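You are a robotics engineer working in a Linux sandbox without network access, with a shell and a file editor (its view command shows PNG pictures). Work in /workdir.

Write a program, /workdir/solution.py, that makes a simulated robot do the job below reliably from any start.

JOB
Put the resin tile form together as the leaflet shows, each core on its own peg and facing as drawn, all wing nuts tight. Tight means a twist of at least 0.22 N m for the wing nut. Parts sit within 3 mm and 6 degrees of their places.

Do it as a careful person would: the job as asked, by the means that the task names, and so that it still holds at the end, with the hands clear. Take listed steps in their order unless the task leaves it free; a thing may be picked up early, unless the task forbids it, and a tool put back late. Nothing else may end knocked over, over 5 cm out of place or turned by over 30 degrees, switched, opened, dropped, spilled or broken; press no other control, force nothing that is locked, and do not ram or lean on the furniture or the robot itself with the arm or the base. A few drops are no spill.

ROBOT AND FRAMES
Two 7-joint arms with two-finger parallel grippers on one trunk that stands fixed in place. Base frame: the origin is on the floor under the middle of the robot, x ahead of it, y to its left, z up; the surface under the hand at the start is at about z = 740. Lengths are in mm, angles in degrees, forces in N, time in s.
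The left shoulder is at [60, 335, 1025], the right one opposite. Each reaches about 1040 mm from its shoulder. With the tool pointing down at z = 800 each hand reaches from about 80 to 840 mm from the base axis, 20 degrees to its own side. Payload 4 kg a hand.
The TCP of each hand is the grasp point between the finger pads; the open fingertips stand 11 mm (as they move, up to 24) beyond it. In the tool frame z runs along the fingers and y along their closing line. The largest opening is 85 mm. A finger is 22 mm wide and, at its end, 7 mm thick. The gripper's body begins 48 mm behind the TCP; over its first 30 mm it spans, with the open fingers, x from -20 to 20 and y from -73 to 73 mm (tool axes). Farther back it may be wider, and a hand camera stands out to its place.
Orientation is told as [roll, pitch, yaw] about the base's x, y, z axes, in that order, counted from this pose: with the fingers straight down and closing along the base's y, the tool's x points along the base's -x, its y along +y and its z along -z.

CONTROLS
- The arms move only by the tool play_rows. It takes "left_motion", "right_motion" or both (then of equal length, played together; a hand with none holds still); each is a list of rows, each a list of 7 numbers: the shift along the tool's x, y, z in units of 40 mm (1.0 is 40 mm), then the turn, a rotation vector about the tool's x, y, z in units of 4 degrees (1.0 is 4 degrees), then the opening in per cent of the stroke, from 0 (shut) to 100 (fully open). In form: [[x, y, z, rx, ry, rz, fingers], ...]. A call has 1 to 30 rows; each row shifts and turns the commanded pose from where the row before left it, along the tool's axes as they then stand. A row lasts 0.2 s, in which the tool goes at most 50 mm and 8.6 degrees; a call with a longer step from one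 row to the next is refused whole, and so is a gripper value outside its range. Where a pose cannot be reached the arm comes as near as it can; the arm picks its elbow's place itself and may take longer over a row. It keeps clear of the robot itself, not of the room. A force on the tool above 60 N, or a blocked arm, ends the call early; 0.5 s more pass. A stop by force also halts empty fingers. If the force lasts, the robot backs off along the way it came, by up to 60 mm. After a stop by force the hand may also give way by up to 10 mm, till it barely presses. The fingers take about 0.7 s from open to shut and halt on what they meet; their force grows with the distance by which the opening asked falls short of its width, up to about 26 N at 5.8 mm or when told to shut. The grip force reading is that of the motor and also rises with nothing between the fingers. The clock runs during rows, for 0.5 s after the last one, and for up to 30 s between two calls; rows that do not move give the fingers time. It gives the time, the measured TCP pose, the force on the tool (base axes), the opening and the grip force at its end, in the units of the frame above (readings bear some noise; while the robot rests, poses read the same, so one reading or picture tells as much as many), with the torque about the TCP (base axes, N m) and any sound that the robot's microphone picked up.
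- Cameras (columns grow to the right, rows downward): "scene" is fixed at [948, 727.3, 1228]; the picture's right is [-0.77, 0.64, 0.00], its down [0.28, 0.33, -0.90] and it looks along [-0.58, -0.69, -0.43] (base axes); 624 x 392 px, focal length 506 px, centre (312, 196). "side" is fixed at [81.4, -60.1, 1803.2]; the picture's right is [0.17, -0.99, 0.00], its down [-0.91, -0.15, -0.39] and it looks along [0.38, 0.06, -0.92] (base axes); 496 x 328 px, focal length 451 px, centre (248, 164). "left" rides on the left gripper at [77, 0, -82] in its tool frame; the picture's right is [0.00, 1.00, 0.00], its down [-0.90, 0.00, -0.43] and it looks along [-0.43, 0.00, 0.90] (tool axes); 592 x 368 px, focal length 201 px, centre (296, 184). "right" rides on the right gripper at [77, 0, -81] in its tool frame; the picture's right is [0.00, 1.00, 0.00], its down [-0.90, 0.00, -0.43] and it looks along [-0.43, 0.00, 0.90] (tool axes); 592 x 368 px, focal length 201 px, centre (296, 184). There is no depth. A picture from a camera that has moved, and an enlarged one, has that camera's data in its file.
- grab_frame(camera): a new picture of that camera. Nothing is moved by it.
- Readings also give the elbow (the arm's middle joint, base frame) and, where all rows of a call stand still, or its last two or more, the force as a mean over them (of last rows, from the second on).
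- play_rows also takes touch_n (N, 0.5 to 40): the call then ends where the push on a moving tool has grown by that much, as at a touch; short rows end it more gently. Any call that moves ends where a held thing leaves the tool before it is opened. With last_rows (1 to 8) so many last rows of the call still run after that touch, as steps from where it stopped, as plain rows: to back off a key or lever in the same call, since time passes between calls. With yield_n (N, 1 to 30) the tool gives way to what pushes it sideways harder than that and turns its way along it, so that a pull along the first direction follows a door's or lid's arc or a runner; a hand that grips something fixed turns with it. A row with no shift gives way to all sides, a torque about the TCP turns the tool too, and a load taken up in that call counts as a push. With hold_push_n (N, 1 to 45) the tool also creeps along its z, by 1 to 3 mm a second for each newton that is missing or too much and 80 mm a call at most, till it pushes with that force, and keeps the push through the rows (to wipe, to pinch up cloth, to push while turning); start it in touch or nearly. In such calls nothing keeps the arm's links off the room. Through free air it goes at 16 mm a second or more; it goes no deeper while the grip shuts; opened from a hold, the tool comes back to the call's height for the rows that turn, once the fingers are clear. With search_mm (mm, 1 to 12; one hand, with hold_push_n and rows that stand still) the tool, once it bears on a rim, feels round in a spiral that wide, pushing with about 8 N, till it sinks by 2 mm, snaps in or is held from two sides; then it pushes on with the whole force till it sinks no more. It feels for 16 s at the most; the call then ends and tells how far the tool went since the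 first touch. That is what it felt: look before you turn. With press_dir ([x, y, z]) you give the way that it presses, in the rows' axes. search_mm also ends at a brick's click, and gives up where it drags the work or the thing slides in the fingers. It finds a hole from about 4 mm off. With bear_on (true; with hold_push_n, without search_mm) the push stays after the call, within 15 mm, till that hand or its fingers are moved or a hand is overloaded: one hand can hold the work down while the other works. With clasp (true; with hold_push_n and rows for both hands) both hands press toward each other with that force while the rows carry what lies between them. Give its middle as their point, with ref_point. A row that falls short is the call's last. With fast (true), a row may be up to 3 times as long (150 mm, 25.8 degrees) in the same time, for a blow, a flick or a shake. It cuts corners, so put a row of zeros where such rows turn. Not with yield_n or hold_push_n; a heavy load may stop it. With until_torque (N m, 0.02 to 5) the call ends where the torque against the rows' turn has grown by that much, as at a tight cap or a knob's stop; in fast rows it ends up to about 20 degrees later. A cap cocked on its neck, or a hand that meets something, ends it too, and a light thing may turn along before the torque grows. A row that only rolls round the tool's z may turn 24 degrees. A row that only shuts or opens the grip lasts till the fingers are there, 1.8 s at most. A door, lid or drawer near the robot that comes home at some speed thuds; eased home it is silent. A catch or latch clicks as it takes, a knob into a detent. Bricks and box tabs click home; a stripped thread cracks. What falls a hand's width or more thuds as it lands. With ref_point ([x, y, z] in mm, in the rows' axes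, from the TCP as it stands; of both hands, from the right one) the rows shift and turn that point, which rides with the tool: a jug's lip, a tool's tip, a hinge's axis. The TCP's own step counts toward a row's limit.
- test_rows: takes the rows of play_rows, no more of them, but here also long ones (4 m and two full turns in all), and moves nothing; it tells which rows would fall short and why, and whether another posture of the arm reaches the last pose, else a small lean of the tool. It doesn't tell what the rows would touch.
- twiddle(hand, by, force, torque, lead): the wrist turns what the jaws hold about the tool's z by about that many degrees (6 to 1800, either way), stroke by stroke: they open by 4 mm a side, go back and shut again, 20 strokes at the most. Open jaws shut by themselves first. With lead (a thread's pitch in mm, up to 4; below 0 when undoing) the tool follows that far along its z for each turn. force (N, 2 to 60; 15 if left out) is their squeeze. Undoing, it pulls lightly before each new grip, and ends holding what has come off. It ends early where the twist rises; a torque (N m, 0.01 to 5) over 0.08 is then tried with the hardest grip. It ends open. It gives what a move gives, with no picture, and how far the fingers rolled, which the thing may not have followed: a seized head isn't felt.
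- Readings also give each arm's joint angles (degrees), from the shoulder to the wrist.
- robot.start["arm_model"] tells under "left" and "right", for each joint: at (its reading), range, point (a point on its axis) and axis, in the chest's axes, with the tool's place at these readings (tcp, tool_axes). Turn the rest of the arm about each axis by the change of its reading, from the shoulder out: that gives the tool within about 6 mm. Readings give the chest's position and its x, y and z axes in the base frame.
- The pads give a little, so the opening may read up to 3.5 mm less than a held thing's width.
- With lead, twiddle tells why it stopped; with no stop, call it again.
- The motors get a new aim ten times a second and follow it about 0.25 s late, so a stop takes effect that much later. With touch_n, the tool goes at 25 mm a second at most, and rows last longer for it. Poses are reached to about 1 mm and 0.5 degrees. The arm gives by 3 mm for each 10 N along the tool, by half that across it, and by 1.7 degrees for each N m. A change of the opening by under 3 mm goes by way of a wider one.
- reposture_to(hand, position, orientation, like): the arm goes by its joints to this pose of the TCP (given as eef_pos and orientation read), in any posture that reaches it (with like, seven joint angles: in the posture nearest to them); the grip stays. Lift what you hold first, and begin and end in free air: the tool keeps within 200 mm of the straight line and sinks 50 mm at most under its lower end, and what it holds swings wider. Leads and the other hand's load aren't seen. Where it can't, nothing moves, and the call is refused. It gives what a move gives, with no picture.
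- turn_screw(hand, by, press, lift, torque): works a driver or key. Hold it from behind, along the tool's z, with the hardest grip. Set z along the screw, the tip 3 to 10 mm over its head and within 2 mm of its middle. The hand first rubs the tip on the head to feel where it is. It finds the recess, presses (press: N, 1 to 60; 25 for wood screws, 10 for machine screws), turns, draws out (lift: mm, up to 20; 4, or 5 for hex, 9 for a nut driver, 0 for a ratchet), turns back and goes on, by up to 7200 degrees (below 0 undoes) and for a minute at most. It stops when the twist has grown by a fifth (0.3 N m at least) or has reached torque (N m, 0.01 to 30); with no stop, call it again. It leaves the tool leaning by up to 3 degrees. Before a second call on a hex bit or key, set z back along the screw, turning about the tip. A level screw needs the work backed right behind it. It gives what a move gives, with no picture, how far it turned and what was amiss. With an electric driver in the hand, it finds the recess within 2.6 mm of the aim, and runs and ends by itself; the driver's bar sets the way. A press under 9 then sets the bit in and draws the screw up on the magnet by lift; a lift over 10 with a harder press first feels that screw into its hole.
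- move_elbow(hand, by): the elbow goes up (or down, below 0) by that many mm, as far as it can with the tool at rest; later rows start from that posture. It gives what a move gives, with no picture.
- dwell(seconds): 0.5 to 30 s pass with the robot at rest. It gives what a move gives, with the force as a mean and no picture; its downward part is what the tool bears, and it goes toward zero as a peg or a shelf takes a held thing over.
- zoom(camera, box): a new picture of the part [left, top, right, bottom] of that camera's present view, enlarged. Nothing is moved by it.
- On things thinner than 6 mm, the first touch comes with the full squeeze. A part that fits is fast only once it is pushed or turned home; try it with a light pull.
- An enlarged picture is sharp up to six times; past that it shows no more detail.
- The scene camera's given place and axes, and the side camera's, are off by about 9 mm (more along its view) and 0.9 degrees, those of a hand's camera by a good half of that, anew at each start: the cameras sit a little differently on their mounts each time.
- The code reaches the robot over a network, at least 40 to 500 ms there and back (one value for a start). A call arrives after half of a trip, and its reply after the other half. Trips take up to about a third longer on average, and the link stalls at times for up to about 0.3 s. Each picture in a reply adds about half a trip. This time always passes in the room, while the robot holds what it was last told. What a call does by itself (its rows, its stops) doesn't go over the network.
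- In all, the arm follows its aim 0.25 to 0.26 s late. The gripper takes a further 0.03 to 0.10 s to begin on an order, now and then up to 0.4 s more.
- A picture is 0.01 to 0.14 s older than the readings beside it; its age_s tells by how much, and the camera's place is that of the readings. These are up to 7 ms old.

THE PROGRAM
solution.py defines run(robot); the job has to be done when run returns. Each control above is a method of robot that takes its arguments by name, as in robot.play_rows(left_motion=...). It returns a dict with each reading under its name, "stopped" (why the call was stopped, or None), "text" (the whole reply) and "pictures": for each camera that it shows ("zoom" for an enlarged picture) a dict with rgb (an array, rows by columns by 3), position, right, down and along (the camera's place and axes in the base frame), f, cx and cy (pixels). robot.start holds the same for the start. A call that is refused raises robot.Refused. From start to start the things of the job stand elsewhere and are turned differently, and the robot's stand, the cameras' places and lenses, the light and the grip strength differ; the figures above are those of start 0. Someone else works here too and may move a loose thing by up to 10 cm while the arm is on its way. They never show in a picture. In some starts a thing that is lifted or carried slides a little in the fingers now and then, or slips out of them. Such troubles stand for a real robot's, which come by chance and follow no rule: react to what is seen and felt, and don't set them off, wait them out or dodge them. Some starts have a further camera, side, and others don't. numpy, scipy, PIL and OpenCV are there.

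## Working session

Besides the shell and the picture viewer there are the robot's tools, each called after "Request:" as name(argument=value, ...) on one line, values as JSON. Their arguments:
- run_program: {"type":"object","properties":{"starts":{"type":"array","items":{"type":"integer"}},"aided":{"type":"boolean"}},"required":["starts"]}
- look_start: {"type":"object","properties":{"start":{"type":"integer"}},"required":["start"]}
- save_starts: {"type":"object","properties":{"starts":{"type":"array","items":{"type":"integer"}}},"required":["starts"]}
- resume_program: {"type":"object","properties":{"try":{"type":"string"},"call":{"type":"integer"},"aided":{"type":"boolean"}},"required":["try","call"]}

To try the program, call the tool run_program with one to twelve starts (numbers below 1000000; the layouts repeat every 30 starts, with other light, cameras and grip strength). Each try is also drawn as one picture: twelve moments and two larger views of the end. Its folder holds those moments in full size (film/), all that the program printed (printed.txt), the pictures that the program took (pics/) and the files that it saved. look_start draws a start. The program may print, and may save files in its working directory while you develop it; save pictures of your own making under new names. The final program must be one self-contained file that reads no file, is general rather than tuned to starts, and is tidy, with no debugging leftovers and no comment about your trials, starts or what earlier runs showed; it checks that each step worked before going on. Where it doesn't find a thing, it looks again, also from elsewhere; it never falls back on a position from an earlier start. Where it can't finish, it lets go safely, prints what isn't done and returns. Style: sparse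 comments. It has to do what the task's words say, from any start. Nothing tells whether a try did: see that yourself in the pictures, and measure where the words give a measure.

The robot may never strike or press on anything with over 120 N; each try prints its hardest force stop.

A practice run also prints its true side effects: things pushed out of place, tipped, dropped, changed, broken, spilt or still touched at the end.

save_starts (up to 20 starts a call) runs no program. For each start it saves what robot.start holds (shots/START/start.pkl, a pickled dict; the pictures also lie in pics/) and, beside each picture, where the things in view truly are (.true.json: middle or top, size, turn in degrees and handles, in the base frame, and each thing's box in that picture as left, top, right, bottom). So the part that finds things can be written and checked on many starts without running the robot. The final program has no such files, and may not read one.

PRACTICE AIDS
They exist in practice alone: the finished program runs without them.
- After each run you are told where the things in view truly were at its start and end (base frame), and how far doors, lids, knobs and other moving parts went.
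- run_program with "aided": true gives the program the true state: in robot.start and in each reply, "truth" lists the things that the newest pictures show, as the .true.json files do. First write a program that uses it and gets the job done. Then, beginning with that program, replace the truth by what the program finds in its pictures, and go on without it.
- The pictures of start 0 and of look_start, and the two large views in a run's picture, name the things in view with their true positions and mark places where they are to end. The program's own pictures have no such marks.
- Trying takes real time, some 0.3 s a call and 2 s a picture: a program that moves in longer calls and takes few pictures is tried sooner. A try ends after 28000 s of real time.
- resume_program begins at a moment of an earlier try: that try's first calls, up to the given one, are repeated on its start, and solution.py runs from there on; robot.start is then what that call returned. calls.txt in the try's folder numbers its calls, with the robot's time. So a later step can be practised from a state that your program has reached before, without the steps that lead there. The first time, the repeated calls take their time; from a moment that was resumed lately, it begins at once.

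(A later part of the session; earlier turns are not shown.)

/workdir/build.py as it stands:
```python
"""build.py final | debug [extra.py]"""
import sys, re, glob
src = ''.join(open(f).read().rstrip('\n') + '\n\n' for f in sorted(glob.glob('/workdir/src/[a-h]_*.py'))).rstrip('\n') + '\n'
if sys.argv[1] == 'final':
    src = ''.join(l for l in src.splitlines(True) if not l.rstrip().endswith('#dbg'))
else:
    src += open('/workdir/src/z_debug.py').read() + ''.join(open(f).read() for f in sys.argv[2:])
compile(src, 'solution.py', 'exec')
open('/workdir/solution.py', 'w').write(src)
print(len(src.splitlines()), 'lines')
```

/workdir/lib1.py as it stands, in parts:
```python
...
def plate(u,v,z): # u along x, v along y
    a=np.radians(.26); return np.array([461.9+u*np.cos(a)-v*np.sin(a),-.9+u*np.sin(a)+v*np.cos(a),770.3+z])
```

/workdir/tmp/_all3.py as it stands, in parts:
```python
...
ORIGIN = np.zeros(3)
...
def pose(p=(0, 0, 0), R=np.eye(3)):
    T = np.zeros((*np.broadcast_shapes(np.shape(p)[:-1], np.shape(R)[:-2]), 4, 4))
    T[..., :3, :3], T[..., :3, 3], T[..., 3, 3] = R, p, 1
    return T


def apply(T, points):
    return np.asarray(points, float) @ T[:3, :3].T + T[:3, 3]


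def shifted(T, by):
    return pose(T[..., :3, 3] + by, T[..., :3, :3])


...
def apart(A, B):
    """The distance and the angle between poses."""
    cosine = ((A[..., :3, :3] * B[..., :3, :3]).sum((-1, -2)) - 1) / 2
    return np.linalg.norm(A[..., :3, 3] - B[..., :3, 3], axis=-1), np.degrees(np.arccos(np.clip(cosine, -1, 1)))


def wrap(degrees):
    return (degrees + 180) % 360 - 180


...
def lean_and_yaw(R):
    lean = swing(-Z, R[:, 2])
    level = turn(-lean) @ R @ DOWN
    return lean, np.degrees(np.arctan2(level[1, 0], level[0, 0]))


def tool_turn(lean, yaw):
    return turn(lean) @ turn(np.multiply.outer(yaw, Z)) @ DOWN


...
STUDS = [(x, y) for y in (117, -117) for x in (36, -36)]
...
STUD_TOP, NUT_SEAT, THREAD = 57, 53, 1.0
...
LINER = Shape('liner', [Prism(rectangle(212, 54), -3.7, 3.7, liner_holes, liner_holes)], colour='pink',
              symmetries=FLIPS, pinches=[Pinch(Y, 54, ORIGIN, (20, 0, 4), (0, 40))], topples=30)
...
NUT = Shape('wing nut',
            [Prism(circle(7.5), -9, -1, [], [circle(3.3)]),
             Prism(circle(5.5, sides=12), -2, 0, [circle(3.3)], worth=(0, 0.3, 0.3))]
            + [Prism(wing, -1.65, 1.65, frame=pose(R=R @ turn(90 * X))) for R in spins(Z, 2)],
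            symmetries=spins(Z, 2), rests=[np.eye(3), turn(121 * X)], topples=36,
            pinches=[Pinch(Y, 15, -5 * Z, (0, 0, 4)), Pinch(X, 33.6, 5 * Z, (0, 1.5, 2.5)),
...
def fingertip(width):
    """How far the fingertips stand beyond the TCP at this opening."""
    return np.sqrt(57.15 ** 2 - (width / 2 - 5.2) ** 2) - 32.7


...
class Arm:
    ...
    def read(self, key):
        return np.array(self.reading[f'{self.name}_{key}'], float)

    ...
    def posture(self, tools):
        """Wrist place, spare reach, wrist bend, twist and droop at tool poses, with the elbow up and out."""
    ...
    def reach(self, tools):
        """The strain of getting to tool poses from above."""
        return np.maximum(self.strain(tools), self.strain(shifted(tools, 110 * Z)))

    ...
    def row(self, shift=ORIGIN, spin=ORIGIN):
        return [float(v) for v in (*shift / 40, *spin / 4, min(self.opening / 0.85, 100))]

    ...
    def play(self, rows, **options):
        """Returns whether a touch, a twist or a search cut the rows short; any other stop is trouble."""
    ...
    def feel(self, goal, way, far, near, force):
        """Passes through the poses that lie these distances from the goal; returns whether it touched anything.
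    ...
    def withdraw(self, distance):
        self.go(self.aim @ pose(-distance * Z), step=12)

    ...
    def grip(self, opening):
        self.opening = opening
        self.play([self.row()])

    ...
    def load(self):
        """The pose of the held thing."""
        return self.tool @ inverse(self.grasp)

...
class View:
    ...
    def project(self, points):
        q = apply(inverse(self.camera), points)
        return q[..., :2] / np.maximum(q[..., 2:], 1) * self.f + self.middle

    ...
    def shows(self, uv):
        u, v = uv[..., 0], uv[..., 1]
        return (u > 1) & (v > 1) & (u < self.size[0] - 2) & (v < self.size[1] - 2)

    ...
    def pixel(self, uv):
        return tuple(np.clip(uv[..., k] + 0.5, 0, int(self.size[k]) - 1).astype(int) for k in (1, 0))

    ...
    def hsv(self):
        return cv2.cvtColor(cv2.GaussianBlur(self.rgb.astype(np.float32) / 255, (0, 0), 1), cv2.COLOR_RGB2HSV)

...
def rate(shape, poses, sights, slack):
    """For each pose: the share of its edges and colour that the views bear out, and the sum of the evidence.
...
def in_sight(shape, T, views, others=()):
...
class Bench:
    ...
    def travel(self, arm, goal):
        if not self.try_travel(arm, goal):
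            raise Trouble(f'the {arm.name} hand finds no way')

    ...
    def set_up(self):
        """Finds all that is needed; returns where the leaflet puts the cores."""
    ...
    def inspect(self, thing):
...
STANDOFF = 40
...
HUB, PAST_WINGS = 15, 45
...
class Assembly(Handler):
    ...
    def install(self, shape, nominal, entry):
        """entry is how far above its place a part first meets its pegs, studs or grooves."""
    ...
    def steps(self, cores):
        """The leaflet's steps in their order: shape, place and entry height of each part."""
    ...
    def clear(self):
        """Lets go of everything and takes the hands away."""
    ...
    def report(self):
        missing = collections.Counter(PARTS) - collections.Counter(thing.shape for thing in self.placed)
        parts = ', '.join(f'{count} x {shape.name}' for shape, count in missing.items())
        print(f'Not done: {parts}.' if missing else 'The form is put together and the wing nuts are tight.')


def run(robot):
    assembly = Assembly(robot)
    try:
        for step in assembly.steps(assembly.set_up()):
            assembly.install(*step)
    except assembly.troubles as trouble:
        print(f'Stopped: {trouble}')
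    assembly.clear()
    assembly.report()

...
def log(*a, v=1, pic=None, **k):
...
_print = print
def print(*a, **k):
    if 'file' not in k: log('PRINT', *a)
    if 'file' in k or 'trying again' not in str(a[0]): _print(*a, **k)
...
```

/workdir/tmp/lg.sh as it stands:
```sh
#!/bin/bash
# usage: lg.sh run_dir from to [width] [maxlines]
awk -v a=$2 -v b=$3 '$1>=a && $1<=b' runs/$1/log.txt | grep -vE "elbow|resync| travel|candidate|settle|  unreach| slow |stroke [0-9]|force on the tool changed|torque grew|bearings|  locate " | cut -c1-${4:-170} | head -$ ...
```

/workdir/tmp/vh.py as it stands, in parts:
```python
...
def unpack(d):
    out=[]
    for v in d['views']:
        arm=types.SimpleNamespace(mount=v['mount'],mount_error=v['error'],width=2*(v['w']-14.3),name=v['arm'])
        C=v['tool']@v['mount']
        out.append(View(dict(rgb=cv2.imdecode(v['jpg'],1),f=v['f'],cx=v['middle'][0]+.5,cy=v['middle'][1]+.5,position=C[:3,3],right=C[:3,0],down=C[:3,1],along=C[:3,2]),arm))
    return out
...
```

```bash
cd /workdir; grep -E " slow |torque grew|stroke (1[5-9]|2)| nut True" runs/023_start121/log.txt | cut -c1-230 | tail -26; ls runs | cut -c1-3 | sort -u | tr '\n' ' '; grep -il "torque" tmp/*.py tmp/*.md tmp/*.txt 2>/dev/null | head -20; cat tmp/x_thr.py
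```

```text
1483   stop call 786 stopped in row 26 (left hand): the torque grew by the amount asked; the commanded pose is now the measured one
1483  slow 14.80 150.90 14.90 True 0.00 F[0.8 -1.3 0.1]T[-0.11 0.06 0.09]
1484   stop call 787 stopped in row 3 (left hand): the torque grew by the amount asked; the commanded pose is now the measured one
1484  slow 15.30 150.30 14.90 True 0.00 F[-0.4 -1.5 0.2]T[-0.05 0.02 -0.04]
1503 nut True [0.3 0.4 0.3]^[-0.0 -0.0]175.5
1658 stroke 2 77.00 14.40 [0.9 -1.6 17.5]v[0 0]76 F[0.4 -0.2 -0.1]T[-0.06 -0.06 -0.01] [348.00 288.00 1331.00]
1760   stop call 929 stopped in row 3 (left hand): the torque grew by the amount asked; the commanded pose is now the measured one
1769   stop call 930 stopped in row 27 (left hand): the torque grew by the amount asked; the commanded pose is now the measured one
1769  slow 6.60 176.10 14.50 True 0.04 F[-0.6 -1.7 0.2]T[-0.11 0.05 0.11]
1771   stop call 931 stopped in row 3 (left hand): the torque grew by the amount asked; the commanded pose is now the measured one
1771  slow 7.00 175.50 14.50 True 0.04 F[0.3 -0.1 -0.2]T[0.04 -0.02 0.03]
1790 nut True [0.1 0.5 -0.5]^[0.4 -0.0]-159.2
1871 stroke 2 69.10 14.30 [0.3 -1.0 17.7]v[0 0]119 F[-0.6 -3.8 0.7]T[-0.02 -0.02 0.04] [349.00 -117.00 1240.00]
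1973   stop call 1031 stopped in row 3 (right hand): the torque grew by the amount asked; the commanded pose is now the measured one
1981   stop call 1032 stopped in row 22 (right hand): the torque grew by the amount asked; the commanded pose is now the measured one
1981  slow -24.40 -116.50 15.10 True -0.01 F[-0.5 -0.1 0.9]T[0.06 -0.01 0.08]
1982   stop call 1033 stopped in row 3 (right hand): the torque grew by the amount asked; the commanded pose is now the measured one
1982  slow -23.80 -117.20 15.10 True -0.01 F[0.0 0.6 -0.4]T[0.04 -0.03 -0.08]
2002 nut True [-0.2 0.7 0.3]^[-0.0 -0.0]-91.9
2076 stroke 2 70.50 14.40 [-0.3 -0.6 17.0]v[-0 0]115 F[-0.5 -0.3 -0.8]T[-0.05 -0.03 -0.04] [295.00 -100.00 1289.00]
2180   stop call 1134 stopped in row 6 (right hand): the torque grew by the amount asked; the commanded pose is now the measured one
2189   stop call 1135 stopped in row 25 (right hand): the torque grew by the amount asked; the commanded pose is now the measured one
2189  slow 27.70 178.50 14.90 True -0.01 F[0.3 -1.0 0.3]T[0.02 -0.09 0.08]
2190   stop call 1136 stopped in row 2 (right hand): the torque grew by the amount asked; the commanded pose is now the measured one
2190  slow 28.10 178.10 14.90 True -0.01 F[0.1 0.0 0.7]T[0.04 0.02 -0.10]
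2208 nut True [0.0 0.4 0.3]^[-0.0 -0.0]-156.6
003 004 005 006 007 008 009 010 011 012 013 014 015 016 017 018 019 020 021 022 023 024 025 tmp/_all.py
tmp/_all2.py
tmp/_all3.py
tmp/e21.py
tmp/final_025.py
tmp/x_thr.py

def MAIN(robot):
    A = Assembly(robot)
    cores = A.set_up()
    def short_tighten(nut, place):
        self = A
        k = len(A.placed)
        seat = (self.plate.T @ place)[:3, 3]
        z0 = nut.centre[2] - seat[2]
        centre = seat + (fingertip(HUB) - 6.5) * Z
        arm = min(self.arms, key=lambda arm: arm.reach(pose(centre, tool_turn(ORIGIN, np.arange(0, 360, 30)))).min() + (apart(arm.aim, arm.home)[0] < 20))
        wings = np.degrees(np.arctan2(nut.T[1, 0], nut.T[0, 0]))
        arm.opening = PAST_WINGS
        turned = 0
        for stroke in range(6):
            tools = pose(centre, tool_turn(ORIGIN, wings + np.array([0, 180])))
            tool = tools[np.abs(arm.posture(tools)[3] + 20).argmin()]
            if stroke:
                arm.go(tool, spin=23, fast=True)
                if apart(arm.tool, tool)[0] > 1.2:
                    arm.take_bearings()
                    arm.go(tool)
            else:
                self.travel(arm, shifted(tool, 30 * Z))
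                if arm.feel(tool, Z, range(27, 14, -3), range(12, -1, -3), 4):
                    log('touched'); break
            arm.grip(0)
            f0 = F(arm)
            by = np.clip(120 - arm.twist, 30, 200); turned += by
            st = arm.screw(by, 15, until_torque=0.14)
            log('stroke', stroke, by, st, arm.twist, arm.width, P(inverse(self.plate.T @ place) @ arm.tool), f0, F(arm))
            wings = lean_and_yaw(arm.tool[:3, :3])[1]
            arm.grip(PAST_WINGS)
        arm.withdraw(STANDOFF)
        nut.T = pose(seat + 3 * Z, turn(wings * Z))
        self.inspect(nut)
        log('RESULT', z0, 'turned', turned / 360, 'now', P(inverse(self.plate.T @ place) @ nut.T))
        return True
    A.tighten = short_tighten
    try:
        for x, y in STUDS:
            A.install(NUT, pose([x, y, NUT_SEAT]), 13)
    except Trouble as e: print('Stopped', e)
    A.measure_form()
    A.clear()
```

```bash
cd /workdir; cat > tmp/x_twist.py <<'E'

def MAIN(robot):
    A = Assembly(robot)
    try:
        for step in A.steps(A.set_up()):
            A.install(*step)
    except A.troubles as trouble:
        print(f'Stopped: {trouble}')
    A.clear()
    A.report()
    for nut in [t for t in A.placed if t.shape is NUT]:
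        seat = min(apply(A.plate.T, [(x, y, NUT_SEAT) for x, y in STUDS]), key=lambda p: np.linalg.norm(p - nut.centre))
        centre = seat + (fingertip(HUB) - 6.5) * Z
        arm = min(A.arms, key=lambda arm: arm.reach(pose(centre, tool_turn(ORIGIN, np.arange(0, 360, 30)))).min() + (apart(arm.aim, arm.home)[0] < 20))
        wings = np.degrees(np.arctan2(nut.T[1, 0], nut.T[0, 0]))
        tools = pose(centre, tool_turn(ORIGIN, wings + np.array([0, 180])))
        tool = tools[np.abs(arm.posture(tools)[3] + 30).argmin()]
        arm.opening = PAST_WINGS
        A.travel(arm, shifted(tool, 30 * Z))
        arm.feel(tool, Z, range(27, 14, -3), range(12, -1, -3), 4)
        idle = []
        for _ in range(6):
            arm.play([arm.row()] * 2); idle.append(arm.torque)
        arm.grip(0)
        yaw0, curve = lean_and_yaw(arm.tool[:3, :3])[1], []
        for k in range(60):
            arm.play([arm.row(ORIGIN, (4 if k < 4 else 1) * Z)] + [arm.row()] * 2)
            curve.append((wrap(yaw0 - lean_and_yaw(arm.tool[:3, :3])[1]), arm.torque - np.mean(idle)))
            if sum(t > 0.22 for _, t in curve) >= 12 or curve[-1][1] > 0.55: break
        log('TWIST', ' '.join(f'{a:.0f}:{t:.2f}' for a, t in curve))
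        arm.grip(PAST_WINGS); arm.withdraw(STANDOFF)
        A.inspect(nut)
        log('WINGS moved', (wings - np.degrees(np.arctan2(nut.T[1, 0], nut.T[0, 0])) + 90) % 180 - 90)
    A.clear()
E
python build.py debug tmp/x_twist.py
```

```text
2219 lines
```

Request:
run_program(starts=[157,161,164,165,166,167,171,172], aided=true)

```text
start 157: the program ran to its end; ended at 2270 s after 1389 calls; force stops 0; side effects: none; picture: runs/026_start157/film.png
truly, at the start (base frame, mm): floor liner middle [492.0, 315.0, 766.0], turned 0.0 degrees; grooved wall middle [540.0, 182.0, 772.0], turned -5.0 degrees; clamp bar middle [676.0, 318.0, 753.0], turned -20.0 degrees; grooved wall middle [556.0, 453.0, 757.0], turned 167.0 degrees; clamp bar middle [342.0, 313.0, 760.0], turned -178.0 degrees; divider middle [587.0, -205.0, 768.0], turned -90.0 degrees; divider middle [587.0, -247.0, 768.0], turned -90.0 degrees; divider middle [587.0, -289.0, 768.0], turned -90.0 degrees; divider middle [587.0, -331.0, 768.0], turned -90.0 degrees; divider middle [587.0, -373.0, 768.0], turned -90.0 degrees; red triangle core middle [417.0, -454.0, 760.0], turned -119.0 degrees; green round core middle [668.0, 25.0, 760.0], turned -160.0 degrees; yellow diamond core middle [354.0, -433.0, 760.0], turned 39.0 degrees; blue cross core middle [440.0, -239.0, 775.0], turned -32.0 degrees; wing nut middle [516.0, -258.0, 764.0], turned -3.0 degrees; wing nut middle [635.0, -154.0, 764.0], turned -170.0 degrees
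truly, at the end (base frame, mm): floor liner middle [513.0, 0.0, 774.0], turned -91.0 degrees; grooved wall middle [549.0, -1.0, 787.0], turned 90.0 degrees; clamp bar middle [514.0, 117.0, 809.0], turned 90.0 degrees; grooved wall middle [476.0, 0.0, 787.0], turned -90.0 degrees; clamp bar middle [513.0, -118.0, 809.0], turned 90.0 degrees; divider middle [515.0, 99.0, 791.0], turned -91.0 degrees; divider middle [515.0, 50.0, 791.0], turned -90.0 degrees; divider middle [513.0, -1.0, 791.0], turned -91.0 degrees; divider middle [512.0, -50.0, 791.0], turned 89.0 degrees; divider middle [513.0, -100.0, 791.0], turned -91.0 degrees; red triangle core middle [514.0, 72.0, 798.0], turned -90.0 degrees; green round core middle [512.0, 25.0, 798.0], turned -89.0 degrees; yellow diamond core middle [513.0, -25.0, 798.0], turned 89.0 degrees; blue cross core middle [512.0, -75.0, 798.0], turned -91.0 degrees; wing nut middle [477.0, 117.0, 823.0], turned 43.0 degrees; wing nut middle [549.0, 117.0, 823.0], turned -169.0 degrees
The form is put together and the wing nuts are tight.

start 161: the program ran to its end; ended at 2450 s after 1602 calls; force stops 0; side effects: none; picture: runs/026_start161/film.png
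truly, at the start (base frame, mm): floor liner middle [592.0, 265.0, 766.0], turned 0.0 degrees; grooved wall middle [499.0, -16.0, 772.0], turned -87.0 degrees; clamp bar middle [639.0, 396.0, 755.0], turned 179.0 degrees; grooved wall middle [777.0, 95.0, 748.0], turned -92.0 degrees; clamp bar middle [506.0, 416.0, 745.0], turned 135.0 degrees; divider middle [687.0, -255.0, 768.0], turned -90.0 degrees; divider middle [687.0, -297.0, 768.0], turned -90.0 degrees; divider middle [687.0, -339.0, 768.0], turned -90.0 degrees; divider middle [687.0, -381.0, 768.0], turned -90.0 degrees; divider middle [687.0, -423.0, 768.0], turned -90.0 degrees; red triangle core middle [491.0, -194.0, 775.0], turned 45.0 degrees; green round core middle [561.0, -342.0, 775.0], turned 81.0 degrees; yellow diamond core middle [726.0, -500.0, 751.0], turned 178.0 degrees; blue cross core middle [790.0, -153.0, 755.0], turned 110.0 degrees; wing nut middle [647.0, -515.0, 749.0], turned -128.0 degrees; wing nut middle [764.0, -303.0, 749.0], turned 53.0 degrees
truly, at the end (base frame, mm): floor liner middle [612.0, -50.0, 774.0], turned -90.0 degrees; grooved wall middle [648.0, -51.0, 787.0], turned 90.0 degrees; clamp bar middle [612.0, 67.0, 809.0], turned -90.0 degrees; grooved wall middle [575.0, -51.0, 787.0], turned -90.0 degrees; clamp bar middle [611.0, -167.0, 809.0], turned -90.0 degrees; divider middle [614.0, 50.0, 791.0], turned 90.0 degrees; divider middle [613.0, 0.0, 791.0], turned -90.0 degrees; divider middle [612.0, -51.0, 791.0], turned -90.0 degrees; divider middle [613.0, -101.0, 791.0], turned -90.0 degrees; divider middle [612.0, -151.0, 791.0], turned -90.0 degrees; red triangle core middle [611.0, 22.0, 798.0], turned -91.0 degrees; green round core middle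 [611.0, -25.0, 798.0], turned 91.0 degrees; yellow diamond core middle [611.0, -75.0, 798.0], turned -90.0 degrees; blue cross core middle [610.0, -126.0, 798.0], turned -91.0 degrees; wing nut middle [575.0, -167.0, 823.0], turned -20.0 degrees; wing nut middle [647.0, -168.0, 823.0], turned 133.0 degrees
The form is put together and the wing nuts are tight.

start 164: the program ran to its end; ended at 2224 s after 1334 calls; force stops 0; side effects: none; picture: runs/026_start164/film.png
truly, at the start (base frame, mm): floor liner middle [592.0, 365.0, 766.0], turned 0.0 degrees; grooved wall middle [592.0, 245.0, 772.0], turned 0.0 degrees; clamp bar middle [452.0, 421.0, 760.0], turned 87.0 degrees; grooved wall middle [633.0, 518.0, 757.0], turned 8.0 degrees; clamp bar middle [783.0, 400.0, 745.0], turned -3.0 degrees; divider middle [687.0, -155.0, 768.0], turned -90.0 degrees; divider middle [687.0, -197.0, 768.0], turned -90.0 degrees; divider middle [687.0, -239.0, 768.0], turned -90.0 degrees; divider middle [687.0, -281.0, 768.0], turned -90.0 degrees; divider middle [687.0, -323.0, 768.0], turned -90.0 degrees; red triangle core middle [574.0, -362.0, 775.0], turned 162.0 degrees; green round core middle [524.0, -54.0, 775.0], turned 173.0 degrees; yellow diamond core middle [622.0, -412.0, 751.0], turned 149.0 degrees; blue cross core middle [457.0, -412.0, 760.0], turned -142.0 degrees; wing nut middle [718.0, 7.0, 764.0], turned 98.0 degrees; wing nut middle [438.0, -72.0, 764.0], turned -165.0 degrees
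truly, at the end (base frame, mm): floor liner middle [611.0, 51.0, 774.0], turned 90.0 degrees; grooved wall middle [648.0, 51.0, 787.0], turned 90.0 degrees; clamp bar middle [611.0, -67.0, 809.0], turned -90.0 degrees; grooved wall middle [574.0, 51.0, 787.0], turned -90.0 degrees; clamp bar middle [612.0, 168.0, 809.0], turned -90.0 degrees; divider middle [611.0, 150.0, 791.0], turned -90.0 degrees; divider middle [610.0, 101.0, 791.0], turned -90.0 degrees; divider middle [610.0, 51.0, 791.0], turned -90.0 degrees; divider middle [610.0, 2.0, 791.0], turned -90.0 degrees; divider middle [611.0, -48.0, 791.0], turned -90.0 degrees; red triangle core middle [612.0, 123.0, 798.0], turned -90.0 degrees; green round core middle [610.0, 75.0, 798.0], turned -179.0 degrees; yellow diamond core middle [611.0, 26.0, 798.0], turned 180.0 degrees; blue cross core middle [610.0, -24.0, 798.0], turned 179.0 degrees; wing nut middle [647.0, 167.0, 823.0], turned -136.0 degrees; wing nut middle [575.0, -67.0, 823.0], turned 47.0 degrees
The form is put together and the wing nuts are tight.

start 165: the program ran to its end; ended at 2908 s after 1512 calls; force stops 0; side effects: none; picture: runs/026_start165/film.png
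truly, at the start (base frame, mm): floor liner middle [592.0, 215.0, 766.0], turned 0.0 degrees; grooved wall middle [562.0, 141.0, 772.0], turned 0.0 degrees; clamp bar middle [479.0, 305.0, 760.0], turned 155.0 degrees; grooved wall middle [681.0, 369.0, 757.0], turned 18.0 degrees; clamp bar middle [773.0, 233.0, 752.0], turned 14.0 degrees; divider middle [687.0, -305.0, 768.0], turned -90.0 degrees; divider middle [687.0, -347.0, 768.0], turned -90.0 degrees; divider middle [687.0, -389.0, 768.0], turned -90.0 degrees; divider middle [687.0, -431.0, 768.0], turned -90.0 degrees; divider middle [687.0, -473.0, 768.0], turned -90.0 degrees; red triangle core middle [555.0, -558.0, 752.0], turned -46.0 degrees; green round core middle [767.0, -161.0, 760.0], turned 143.0 degrees; yellow diamond core middle [456.0, -398.0, 775.0], turned 21.0 degrees; blue cross core middle [465.0, -585.0, 760.0], turned -59.0 degrees; wing nut middle [658.0, -280.0, 764.0], turned 179.0 degrees; wing nut middle [775.0, -484.0, 749.0], turned 79.0 degrees
truly, at the end (base frame, mm): floor liner middle [612.0, -98.0, 774.0], turned 90.0 degrees; grooved wall middle [648.0, -100.0, 787.0], turned 90.0 degrees; clamp bar middle [612.0, -215.0, 809.0], turned 89.0 degrees; grooved wall middle [576.0, -99.0, 787.0], turned 90.0 degrees; clamp bar middle [612.0, 17.0, 809.0], turned 90.0 degrees; divider middle [611.0, -199.0, 791.0], turned -90.0 degrees; divider middle [613.0, 1.0, 791.0], turned -91.0 degrees; divider middle [611.0, -49.0, 791.0], turned -90.0 degrees; divider middle [612.0, -100.0, 791.0], turned -91.0 degrees; divider middle [611.0, -150.0, 791.0], turned -91.0 degrees; red triangle core middle [612.0, -27.0, 798.0], turned -91.0 degrees; green round core middle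 [613.0, -75.0, 798.0], turned -179.0 degrees; yellow diamond core middle [611.0, -124.0, 798.0], turned 180.0 degrees; blue cross core middle [611.0, -174.0, 798.0], turned -1.0 degrees; wing nut middle [647.0, -216.0, 823.0], turned 162.0 degrees; wing nut middle [575.0, -216.0, 823.0], turned 161.0 degrees
The form is put together and the wing nuts are tight.

start 166: the program ran to its end; ended at 2084 s after 1131 calls; force stops 0; side effects: none; picture: runs/026_start166/film.png
truly, at the start (base frame, mm): floor liner middle [542.0, 265.0, 766.0], turned 0.0 degrees; grooved wall middle [497.0, 139.0, 772.0], turned 173.0 degrees; clamp bar middle [476.0, 388.0, 754.0], turned 70.0 degrees; grooved wall middle [542.0, 197.0, 772.0], turned 0.0 degrees; clamp bar middle [728.0, 381.0, 745.0], turned 25.0 degrees; divider middle [637.0, -255.0, 768.0], turned -90.0 degrees; divider middle [637.0, -297.0, 768.0], turned -90.0 degrees; divider middle [637.0, -339.0, 768.0], turned -90.0 degrees; divider middle [637.0, -381.0, 768.0], turned -90.0 degrees; divider middle [637.0, -423.0, 768.0], turned -90.0 degrees; red triangle core middle [541.0, -417.0, 775.0], turned -90.0 degrees; green round core middle [436.0, -294.0, 775.0], turned 110.0 degrees; yellow diamond core middle [437.0, -537.0, 760.0], turned -4.0 degrees; blue cross core middle [654.0, -178.0, 775.0], turned 9.0 degrees; wing nut middle [470.0, -412.0, 764.0], turned -135.0 degrees; wing nut middle [666.0, -496.0, 749.0], turned -148.0 degrees
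truly, at the end (base frame, mm): floor liner middle [562.0, -50.0, 774.0], turned -90.0 degrees; grooved wall middle [599.0, -51.0, 787.0], turned 90.0 degrees; clamp bar middle [563.0, 66.0, 809.0], turned 91.0 degrees; grooved wall middle [525.0, -50.0, 787.0], turned -90.0 degrees; clamp bar middle [560.0, -167.0, 809.0], turned 90.0 degrees; divider middle [561.0, 49.0, 791.0], turned -91.0 degrees; divider middle [562.0, -1.0, 791.0], turned -91.0 degrees; divider middle [560.0, -51.0, 791.0], turned -91.0 degrees; divider middle [560.0, -101.0, 791.0], turned -91.0 degrees; divider middle [560.0, -150.0, 791.0], turned -91.0 degrees; red triangle core middle [562.0, 21.0, 798.0], turned -90.0 degrees; green round core middle [562.0, -26.0, 798.0], turned 85.0 degrees; yellow diamond core middle [561.0, -76.0, 798.0], turned 180.0 degrees; blue cross core middle [561.0, -126.0, 798.0], turned 90.0 degrees; wing nut middle [527.0, 66.0, 823.0], turned -167.0 degrees; wing nut middle [525.0, -168.0, 823.0], turned -166.0 degrees
The form is put together and the wing nuts are tight.

start 167: the program ran to its end; ended at 2489 s after 1322 calls; force stops 0; side effects: none; picture: runs/026_start167/film.png
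truly, at the start (base frame, mm): floor liner middle [492.0, 315.0, 766.0], turned 0.0 degrees; grooved wall middle [492.0, 195.0, 772.0], turned 0.0 degrees; clamp bar middle [324.0, 253.0, 756.0], turned -16.0 degrees; grooved wall middle [492.0, 247.0, 772.0], turned 0.0 degrees; clamp bar middle [411.0, 477.0, 745.0], turned -64.0 degrees; divider middle [587.0, -205.0, 768.0], turned -90.0 degrees; divider middle [587.0, -247.0, 768.0], turned -90.0 degrees; divider middle [587.0, -289.0, 768.0], turned -90.0 degrees; divider middle [587.0, -331.0, 768.0], turned -90.0 degrees; divider middle [587.0, -373.0, 768.0], turned -90.0 degrees; red triangle core middle [356.0, -343.0, 775.0], turned -80.0 degrees; green round core middle [393.0, 96.0, 775.0], turned -1.0 degrees; yellow diamond core middle [336.0, -250.0, 775.0], turned -15.0 degrees; blue cross core middle [688.0, -150.0, 755.0], turned 100.0 degrees; wing nut middle [333.0, -83.0, 764.0], turned 9.0 degrees; wing nut middle [316.0, 49.0, 749.0], turned 58.0 degrees
truly, at the end (base frame, mm): floor liner middle [511.0, 0.0, 774.0], turned -90.0 degrees; grooved wall middle [548.0, 0.0, 787.0], turned 90.0 degrees; clamp bar middle [511.0, 116.0, 809.0], turned -90.0 degrees; grooved wall middle [474.0, 0.0, 787.0], turned -90.0 degrees; clamp bar middle [511.0, -118.0, 809.0], turned -90.0 degrees; divider middle [510.0, 99.0, 791.0], turned 90.0 degrees; divider middle [510.0, 49.0, 791.0], turned -90.0 degrees; divider middle [510.0, -1.0, 791.0], turned -90.0 degrees; divider middle [513.0, -51.0, 791.0], turned -90.0 degrees; divider middle [511.0, -100.0, 791.0], turned 90.0 degrees; red triangle core middle [511.0, 71.0, 798.0], turned -90.0 degrees; green round core middle [511.0, 25.0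, 798.0], turned 1.0 degrees; yellow diamond core middle [512.0, -25.0, 798.0], turned 90.0 degrees; blue cross core middle [511.0, -76.0, 798.0], turned 89.0 degrees; wing nut middle [476.0, 116.0, 823.0], turned 102.0 degrees; wing nut middle [548.0, 116.0, 823.0], turned 12.0 degrees
The form is put together and the wing nuts are tight.

start 171: the program ran to its end; ended at 2348 s after 1456 calls; force stops 0; side effects: none; picture: runs/026_start171/film.png
truly, at the start (base frame, mm): floor liner middle [492.0, 365.0, 766.0], turned 0.0 degrees; grooved wall middle [492.0, 245.0, 772.0], turned 0.0 degrees; clamp bar middle [599.0, 306.0, 760.0], turned 91.0 degrees; grooved wall middle [371.0, 20.0, 772.0], turned -111.0 degrees; clamp bar middle [471.0, 531.0, 745.0], turned 60.0 degrees; divider middle [587.0, -155.0, 768.0], turned -90.0 degrees; divider middle [587.0, -197.0, 768.0], turned -90.0 degrees; divider middle [587.0, -239.0, 768.0], turned -90.0 degrees; divider middle [587.0, -281.0, 768.0], turned -90.0 degrees; divider middle [587.0, -323.0, 768.0], turned -90.0 degrees; red triangle core middle [399.0, -250.0, 775.0], turned -27.0 degrees; green round core middle [631.0, 52.0, 775.0], turned 21.0 degrees; yellow diamond core middle [333.0, -204.0, 775.0], turned -153.0 degrees; blue cross core middle [624.0, -421.0, 754.0], turned -97.0 degrees; wing nut middle [357.0, -155.0, 764.0], turned 154.0 degrees; wing nut middle [444.0, -171.0, 764.0], turned 57.0 degrees
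truly, at the end (base frame, mm): floor liner middle [512.0, 51.0, 774.0], turned -90.0 degrees; grooved wall middle [476.0, 50.0, 787.0], turned -90.0 degrees; clamp bar middle [513.0, 168.0, 809.0], turned 90.0 degrees; grooved wall middle [549.0, 49.0, 787.0], turned 90.0 degrees; clamp bar middle [510.0, -66.0, 809.0], turned -90.0 degrees; divider middle [512.0, 150.0, 791.0], turned 90.0 degrees; divider middle [513.0, 100.0, 791.0], turned -90.0 degrees; divider middle [513.0, 50.0, 791.0], turned 90.0 degrees; divider middle [512.0, -1.0, 791.0], turned 89.0 degrees; divider middle [512.0, -51.0, 791.0], turned 90.0 degrees; red triangle core middle [514.0, 122.0, 798.0], turned -89.0 degrees; green round core middle [512.0, 76.0, 798.0], turned 90.0 degrees; yellow diamond core middle [513.0, 25.0, 798.0], turned 179.0 degrees; blue cross core middle [511.0, -24.0, 798.0], turned 90.0 degrees; wing nut middle [477.0, 168.0, 823.0], turned 157.0 degrees; wing nut middle [549.0, 167.0, 823.0], turned -110.0 degrees
The form is put together and the wing nuts are tight.

start 172: the program ran to its end; ended at 2098 s after 1269 calls; force stops 0; side effects: none; picture: runs/026_start172/film.png
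truly, at the start (base frame, mm): floor liner middle [542.0, 265.0, 766.0], turned 0.0 degrees; grooved wall middle [542.0, 145.0, 772.0], turned 0.0 degrees; clamp bar middle [508.0, 410.0, 753.0], turned -43.0 degrees; grooved wall middle [542.0, 197.0, 772.0], turned 0.0 degrees; clamp bar middle [651.0, 389.0, 753.0], turned -109.0 degrees; divider middle [637.0, -255.0, 768.0], turned -90.0 degrees; divider middle [637.0, -297.0, 768.0], turned -90.0 degrees; divider middle [637.0, -339.0, 768.0], turned -90.0 degrees; divider middle [637.0, -381.0, 768.0], turned -90.0 degrees; divider middle [637.0, -423.0, 768.0], turned -90.0 degrees; red triangle core middle [384.0, -427.0, 775.0], turned 98.0 degrees; green round core middle [439.0, -81.0, 775.0], turned 45.0 degrees; yellow diamond core middle [443.0, -497.0, 760.0], turned 20.0 degrees; blue cross core middle [491.0, -307.0, 775.0], turned 110.0 degrees; wing nut middle [354.0, -58.0, 746.0], turned -95.0 degrees; wing nut middle [487.0, -229.0, 764.0], turned -84.0 degrees
truly, at the end (base frame, mm): floor liner middle [561.0, -51.0, 774.0], turned -90.0 degrees; grooved wall middle [599.0, -50.0, 787.0], turned 89.0 degrees; clamp bar middle [560.0, -168.0, 809.0], turned 89.0 degrees; grooved wall middle [526.0, -49.0, 787.0], turned -90.0 degrees; clamp bar middle [563.0, 66.0, 809.0], turned 89.0 degrees; divider middle [563.0, 50.0, 791.0], turned -91.0 degrees; divider middle [563.0, 0.0, 791.0], turned -91.0 degrees; divider middle [563.0, -50.0, 791.0], turned -91.0 degrees; divider middle [563.0, -100.0, 791.0], turned -91.0 degrees; divider middle [563.0, -150.0, 791.0], turned -91.0 degrees; red triangle core middle [563.0, 21.0, 798.0], turned -91.0 degrees; green round core middle [563.0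, -26.0, 798.0], turned 0.0 degrees; yellow diamond core middle [562.0, -76.0, 798.0], turned 179.0 degrees; blue cross core middle [562.0, -126.0, 798.0], turned -90.0 degrees; wing nut middle [599.0, 66.0, 823.0], turned 103.0 degrees; wing nut middle [527.0, 67.0, 823.0], turned 44.0 degrees
The form is put together and the wing nuts are tight.
```

```bash
cd /workdir; cp tmp/final_025.py solution.py; md5sum solution.py; grep -hE "TWIST|WINGS" runs/026_start161/log.txt runs/026_start164/log.txt | cut -c1-420
```

```text
dbfad963659ad809da18e14d718710fb  solution.py
2275 TWIST 4:0.13 8:0.11 11:0.11 16:0.11 16:0.10 18:0.13 18:0.12 20:0.09 21:0.09 22:0.06 23:0.08 23:0.07 24:0.13 25:0.18 26:0.21 27:0.24 28:0.23 29:0.26 30:0.28 31:0.29 32:0.34 33:0.36 34:0.38 35:0.36 36:0.35 37:0.39 38:0.41
2282 WINGS moved 10.96
2326 TWIST 4:0.17 8:0.14 12:0.12 16:0.11 17:0.13 18:0.08 19:0.09 20:0.10 21:0.08 22:0.08 23:0.08 24:0.06 25:0.15 26:0.12 27:0.28 27:0.31 29:0.31 29:0.35 30:0.39 31:0.36 32:0.36 33:0.38 34:0.34 35:0.57
2334 WINGS moved 8.12
2384 TWIST 4:0.11 8:0.20 12:0.12 16:0.15 17:0.11 18:0.15 19:0.07 20:0.10 21:0.08 22:0.07 23:0.10 24:0.09 25:0.12 25:0.15 26:0.18 27:0.29 28:0.35 30:0.38 30:0.47 31:0.34 32:0.35 33:0.41 34:0.42 35:0.45 36:0.40 37:0.35 38:0.38
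2395 WINGS moved 10.96
2438 TWIST 4:0.07 8:0.13 12:0.15 16:0.09 17:0.10 18:0.04 19:0.05 20:0.01 21:-0.01 22:0.07 23:-0.04 24:0.02 25:0.05 26:0.05 27:0.22 28:0.29 29:0.30 30:0.45 30:0.38 31:0.32 32:0.40 33:0.52 34:0.42 35:0.62
2446 WINGS moved 7.79
2044 TWIST 3:0.11 8:0.06 12:0.06 16:0.04 17:0.00 18:0.06 19:-0.01 20:-0.03 21:-0.03 22:0.05 23:-0.04 24:0.00 25:0.13 25:0.13 26:0.19 27:0.25 28:0.34 29:0.23 30:0.29 31:0.29 32:0.32 33:0.30 34:0.31 35:0.26 36:0.33 37:0.50 38:0.40
2055 WINGS moved 10.66
2098 TWIST 4:0.12 8:0.12 12:0.05 16:0.10 17:0.05 18:0.05 19:0.06 20:0.06 21:0.02 22:0.09 23:0.09 24:0.13 25:0.25 26:0.29 26:0.37 27:0.32 28:0.35 29:0.27 30:0.38 31:0.30 32:0.42 33:0.49 34:0.55
2106 WINGS moved 7.58
2157 TWIST 4:0.14 8:0.15 12:0.10 16:-0.01 17:0.08 18:0.03 19:0.09 20:0.07 21:0.03 22:0.07 23:0.03 24:-0.01 25:0.14 26:0.10 27:0.29 28:0.24 29:0.26 30:0.29 31:0.32 32:0.28 33:0.33 34:0.28 35:0.32 36:0.33 37:0.39 38:0.35
2166 WINGS moved 10.28
2212 TWIST 4:0.19 8:0.12 12:0.11 16:0.09 17:0.09 18:0.10 19:0.10 20:0.09 21:0.01 22:0.01 23:0.09 24:0.14 25:0.16 26:0.21 27:0.27 28:0.29 28:0.38 29:0.26 30:0.40 31:0.33 32:0.39 33:0.36 34:0.37 35:0.40 36:0.37 37:0.38
2220 WINGS moved 9.89
```

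```bash
cd /workdir; cat > tmp/tw.py <<'E'
import glob,re,sys,numpy as np
rows=[]
for f in sorted(glob.glob(f'/workdir/runs/{sys.argv[1]}_*/log.txt')):
    L=open(f).read().splitlines(); tw=[l for l in L if 'TWIST' in l]; mv=[float(l.split()[-1]) for l in L if 'WINGS' in l]
    ns=[];n=0
    for l in L:
        n+=' slow ' in l
        if ' nut True' in l: ns.append(n); n=0
    for l,m,n in zip(tw,mv,ns):
        c=np.array([[float(v) for v in p.split(':')] for p in l.split()[2:]])
        x=c[:,0]-(c[-1,0]-m); k=x>=0
        rows.append((f[-11:-8],n,m,c[-1,0]-m,x[k],c[k,1],c[:,1].max()))
X=np.concatenate([r[4]-r[4].mean() for r in rows if len(r[4])]); Y=np.concatenate([r[5]-r[5].mean() for r in rows if len(r[4])]); s=X@Y/(X@X)
print('slope',round(s,4),'noise',round(np.std(Y-s*X),3))
est=[(r[5]-s*r[4]).mean() if len(r[4]) else r[6] for r in rows]
print(' '.join(f'{r[0]}/{r[1]}:{e:.2f}({r[2]:.0f}@{r[3]:.0f})' for r,e in zip(rows,est)))
print('mean',np.mean(est).round(3),'sd',np.std(est).round(3),'min',np.min(est).round(3),'peak',max(r[6] for r in rows))
E
python tmp/tw.py 026; grep -h SOUND runs/02[2-6]*/log.txt | awk '{$1="";print}' | sort | uniq -c; grep -il "crack" runs/*/log.txt runs/*/printed.txt 2>/dev/null | head; grep -h " play " runs/02[0-6]*/log.txt | awk '{printf "%s %s; ", $3,$4}'; echo; grep -A12 "===== green" runs/026_start166/log.txt | head -1; grep -B7 -A4 " play " runs/026_start166/log.txt | cut -c1-170; grep -h PRINT runs/026*/log.txt | sed -E 's/^[0-9]+ PRINT //; s/row [0-9]+ \(.* hand\)//' | cut -c1-80 | sort | uniq -c
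```

```text
slope 0.0173 noise 0.061
157/2:0.28(10@27) 157/2:0.29(6@27) 157/2:0.31(7@26) 157/2:0.25(9@27) 161/2:0.23(11@27) 161/3:0.30(8@27) 161/2:0.29(11@27) 161/2:0.34(8@27) 164/2:0.23(11@27) 164/2:0.31(8@26) 164/2:0.22(10@28) 164/3:0.27(10@27) 165/2:0.34(9@27) 165/2:0.32(11@26) 165/2:0.28(11@27) 165/2:0.31(11@27) 166/2:0.23(12@26) 166/2:0.30(10@27) 166/2:0.34(9@29) 166/2:0.29(9@28) 167/2:0.26(10@28) 167/2:0.28(9@29) 167/2:0.30(9@29) 167/2:0.32(10@28) 171/2:0.35(8@26) 171/3:0.35(10@28) 171/2:0.28(8@26) 171/2:0.30(9@26) 172/2:0.30(9@28) 172/2:0.28(10@28) 172/2:0.30(10@28) 172/2:0.31(10@28)
mean 0.292 sd 0.035 min 0.217 peak 0.62
      7  SOUND thud
(12.20 -9.70); (14.40 -7.50); (13.70 -8.40); (12.80 -9.10); (9.00 -12.89); (15.90 -6.20); (14.30 -7.90); (20.00 -2.10); (11.80 -10.10); (22.10 -0.09); (11.40 -10.60); (13.10 -8.90); (11.90 -9.80); (2.90 -8.10); (1.30 -20.80); (11.30 -10.80); (9.90 -12.10); (13.50 -8.41); (22.00 0.80); (0.50 -17.40); (15.78 -6.08); (5.30 -16.30); (12.10 -9.50); (19.33 -2.84); (22.00 0.20); (14.20 -7.70); (19.20 -2.90); (11.10 -10.80); (7.40 -14.40); (18.70 -3.00); (17.20 -4.70); (11.99 -10.03); (14.00 -7.80); (4.60 -17.10); (1.60 -20.40); (15.92 -5.98); (10.60 -5.50); (14.70 -7.30); (12.60 -9.10); (7.30 -14.30); 
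697 ===== green core [0.00 25.00 28.00] 0
739 goal 14 0.00 [560.8 -24.7 827.7]v[-0 0]105
739   travel right [560.8 -24.7 857.7]v[-0 0]105 27 0 True 0
746     elbow [296.00 -122.00 1306.00] [42.00 48.00 21.00 71.00 -17.00 65.00 -94.00] [126.00 67.00 124.00 55.00] off 0.57
748   bearings [-1.5 -0.2 1.1]^[-0.1 0.1]-0.2
752 lowered at [0.8 0.6 -0.0]^[0.2 0.2]-0.2 F[1.6 1.8 2.5]T[0.04 -0.03 -0.01]
756   stop call 418 stopped in row 9 (right hand): the torque grew by the amount asked; the commanded pose is now the measured one
759   stop call 419 stopped in row 13 (right hand): the torque grew by the amount asked; the commanded pose is now the measured one
759 play (10.60 -5.50)
763 confirm 0.78 [-0.2 0.2 0.0]^[-0.0 -0.0]1.8 true[0.9 0.4 0.1]y85t0 #51
763 ===== yellow core [0.00 -25.00 28.00] 0
763   travel right [391.7 -528.4 875.6]v[7 13]90 16 0 True 0
768   resync right [-5.5 6.6 -0.3]^[-0.1 -0.1]0.4
      8 The form is put together and the wing nuts are tight.
      1 blue core: it seems to have been moved; trying again
      1 clamp bar: stopped in : the held thing left the tool; the commanded pose is now 
      1 divider: a divider is not where it was; trying again
      1 divider: it seems to have been moved; trying again
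      3 divider: stopped in : the held thing left the tool; the commanded pose is now th
      1 divider: the fingers did not close on it; trying again
      1 green core: stopped in : the held thing left the tool; the commanded pose is now
      1 liner: a liner is not where it was; trying again
      1 liner: it is nowhere to be seen; trying again
      1 liner: stopped in : the held thing left the tool; the commanded pose is now the 
      3 red core: stopped in : the held thing left the tool; the commanded pose is now t
      1 wall: stopped in : the held thing left the tool; the commanded pose is now the m
      1 yellow core: stopped in : the held thing left the tool; the commanded pose is no
```

```bash
cd /workdir; f=$(grep -l "nowhere" runs/026*/log.txt); echo $f; r=$(basename $(dirname $f)); t=$(grep "nowhere" $f | cut -d' ' -f1); tmp/lg.sh $r 170 $((t+170)) 165 32; grep -E "candidate liner| locate liner" $f | cut -c1-130 | tail -22
```

```text
runs/026_start161/log.txt
235 PRINT liner: it is nowhere to be seen; trying again
235 ===== liner [0.00 0.00 4.00] 2
303 found liner [591.5 265.1 766.6]^[0.0 -0.3]179.9 0.58 666.48
316 located liner [591.4 265.1 766.4]^[0.0 -0.0]179.9 0.61 moved (0.29 0.30) true[0.6 -0.1 -0.4]y0t0 #9
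316 plan left 1.81 0 grasp [-0.0 0.0 19.1]v[0 -0]0 54 tool [591.4 265.1 785.5]v[0 -0]180
321 last look 0.96 (0.07 0.00) true[0.7 -0.0 -0.4]y0t0 #10
328 gripped 54.00 54 [-0.7 -0.1 -1.2]^[-0.2 0.2]-0.2 F[0.6 -0.3 2.9]T[-0.08 0.20 0.02]
337 in hand 54.00 0.97 [1.3 0.2 -0.2][0.3 -0.1 0.1] | slid 0.97 [1.3 0.2 -0.2][0.4 -0.1 0.1] true[1.2 -1.0 0.1]y-90t0  #11
337 goal 0 0.00 [611.5 -47.5 794.5]v[-0 0]90
342   stop call 273 stopped in row 6 (left hand): the held thing left the tool; the commanded pose is now the measured one
342 PRINT liner: stopped in row 6 (left hand): the held thing left the tool; the commanded pose is now the measured one; trying again
342 ===== liner [0.00 0.00 4.00] 3
349 got there? 0.53 [0.6 -0.5 -0.3]^[0.1 -0.0]0.2 true[1.3 -0.1 -0.1]y-90t0
356 located liner [611.5 -49.1 774.4]^[0.0 0.0]90.1 0.68 moved (15.48 0.20) true[1.5 0.1 -0.4]y-90t0 #12
363 located liner [611.6 -49.1 774.4]^[0.0 0.0]90.1 0.62 moved (0.08 0.03) true[1.4 0.1 -0.4]y-90t0 #13
370 form [-0.2 -0.3 -0.0]^[0.0 0.0]0.0 0.82 #14
370 ===== wall [36.00 0.00 17.00] 0
379 located wall [498.2 -15.7 772.3]^[-0.0 -0.0]-86.8 0.80 moved (0.78 0.72) true[0.8 -0.3 -0.3]y-87t0 #15
379 plan right 0.98 0 grasp [-0.0 0.0 20.4]v[0 -0]0 16 tool [498.2 -15.7 792.7]v[-0 -0]-87
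393 last look 0.94 (0.10 0.02) true[0.7 -0.3 -0.3]y-87t0 #16
398 gripped 16.00 16 [0.0 1.3 0.8]^[0.1 -0.3]-0.1 F[0.1 0.4 0.3]T[0.14 0.00 -0.01]
124   candidate liner [541.4 265.1 766.4]^[-0.4 -0.2]179.9 0.24 -205.89
152   locate liner 14 (0.39/153 0.39/190 0.39/190)
152   locate liner 14 (0.39/153 0.39/190 0.39/190 0.39/190 0.39/190 0.39/153 0.20/-84 0.13/-315)
160   locate liner 115 (0.47/147 0.47/151 0.47/151 0.47/151 0.47/151 0.21/-112)
160   locate liner 115 (0.47/147 0.47/151 0.47/151 0.47/151 0.47/151 0.47/151 0.47/151 0.47/147 0.21/-112)
167   locate liner 14 (0.40/144 0.40/166 0.40/166)
167   locate liner 14 (0.40/144 0.40/166 0.40/166 0.40/166 0.40/166 0.40/144)
235   candidate liner [590.8 265.1 766.8]^[0.4 0.3]179.9 0.42 335.27
235   candidate liner [746.9 -201.9 786.6]^[0.2 81.7]89.6 0.10 -319.24
235   candidate liner [490.8 265.4 767.2]^[0.7 0.2]179.9 0.23 -174.78
235   candidate liner [540.8 265.3 767.0]^[0.7 0.2]179.9 0.23 -201.94
235   candidate liner [550.6 265.2 767.0]^[0.6 0.2]179.8 0.18 -342.89
235   candidate liner [640.8 265.0 766.6]^[0.5 0.2]-0.1 0.22 -258.28
303   candidate liner [591.5 265.1 766.6]^[0.0 -0.3]179.9 0.58 666.48
303   candidate liner [604.1 -485.0 753.8]^[-65.8 0.4]171.3 0.06 -556.65
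303   candidate liner [756.9 -219.7 776.2]^[0.2 -96.3]-90.0 0.12 -240.09
303   candidate liner [748.6 -234.1 783.1]^[0.1 83.9]-85.4 0.13 -270.22
303   candidate liner [541.6 265.2 766.4]^[-0.0 -0.3]179.9 0.27 -64.65
303   candidate liner [749.5 -209.8 774.5]^[0.0 -95.9]104.5 0.15 -254.82
316   locate liner 14 (0.61/541 0.61/544 0.61/544)
356   locate liner 14 (0.68/735 0.68/769 0.29/-17 0.18/-287)
363   locate liner 14 (0.62/640 0.62/640 0.62/640 0.21/-201 0.17/-323)
```

```bash
cd /workdir; grep -E "located liner|found liner" runs/026_start161/log.txt | cut -c1-120; cat > tmp/dbg10.py <<'E'
exec(open('/workdir/tmp/vh.py').read())
for n in (4,6,9,10):
    d=pickle.load(open(f'/workdir/runs/026_start161/d{n:03d}.pkl','rb')); T=d['things'][0][1]
    for v in unpack(d):
        uv=v.project(apply(T,LINER.inside)); uv=uv[v.shows(uv)]
        s=rate(LINER,T[None],in_sight(LINER,T,[v]),0.5)[0][0]; LINER.colour=None; e=rate(LINER,T[None],in_sight(LINER,T,[v]),0.5)[0][0]; LINER.colour='pink'
        _print(n,v.arm.name,round(s,2),round(e,2),np.median(v.hsv[v.pixel(uv)],0),np.median(v.rgb[v.pixel(uv)],0))
E
python tmp/dbg10.py; python -c "
import cv2; im=cv2.imread('/workdir/runs/026_start161/d004.jpg'); cv2.imwrite('/workdir/tmp/v.jpg',cv2.resize(im,None,fx=.6,fy=.6))"
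```

```text
124 found liner [591.4 265.0 766.7]^[-0.4 -0.3]-0.1 0.51 585.98
152 NOT located liner 14 0.39 #4
160 located liner [591.6 265.6 766.4]^[0.0 -0.0]-0.0 0.47 moved (0.66 0.51) true[0.4 -0.6 -0.4]y0t0 #5
167 NOT located liner 14 0.40 #6
303 found liner [591.5 265.1 766.6]^[0.0 -0.3]179.9 0.58 666.48
316 located liner [591.4 265.1 766.4]^[0.0 -0.0]179.9 0.61 moved (0.29 0.30) true[0.6 -0.1 -0.4]y0t0 #9
356 located liner [611.5 -49.1 774.4]^[0.0 0.0]90.1 0.68 moved (15.48 0.20) true[1.5 0.1 -0.4]y-90t0 #12
363 located liner [611.6 -49.1 774.4]^[0.0 0.0]90.1 0.62 moved (0.08 0.03) true[1.4 0.1 -0.4]y-90t0 #13
4 right 0.76 0.94 [301.04   0.03   1.  ] [255.  247.  254.5]
4 right 0.28 0.95 [153.96   0.     1.  ] [255.  255.  254.5]
4 left 0.29 0.96 [155.29   0.     1.  ] [255. 255. 255.]
4 left 0.29 0.96 [281.64   0.     1.  ] [255.  254.5 255. ]
6 left 0.29 0.96 [306.04   0.     1.  ] [254.5 254.  254.5]
6 left 0.75 0.94 [301.22   0.05   1.  ] [255.  241.5 254. ]
6 left 0.29 0.98 [318.89   0.     1.  ] [255.  254.5 254.5]
6 left 0.29 0.97 [199.77   0.     1.  ] [255.  255.  254.5]
9 left 0.3 0.99 [171.82   0.     1.  ] [255. 255. 255.]
9 left 0.3 0.99 [166.3   0.    1. ] [255. 255. 255.]
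9 left 0.97 0.97 [315.67   0.1    1.  ] [255.  229.  245.5]
9 left 0.97 0.97 [332.09   0.15   1.  ] [255.  216.5 234. ]
10 left 0.95 0.95 [337.03   0.17   1.  ] [255.  211.5 228. ]
10 left 0.72 0.72 [338.59   0.21   1.  ] [255.  201.5 220.5]
```

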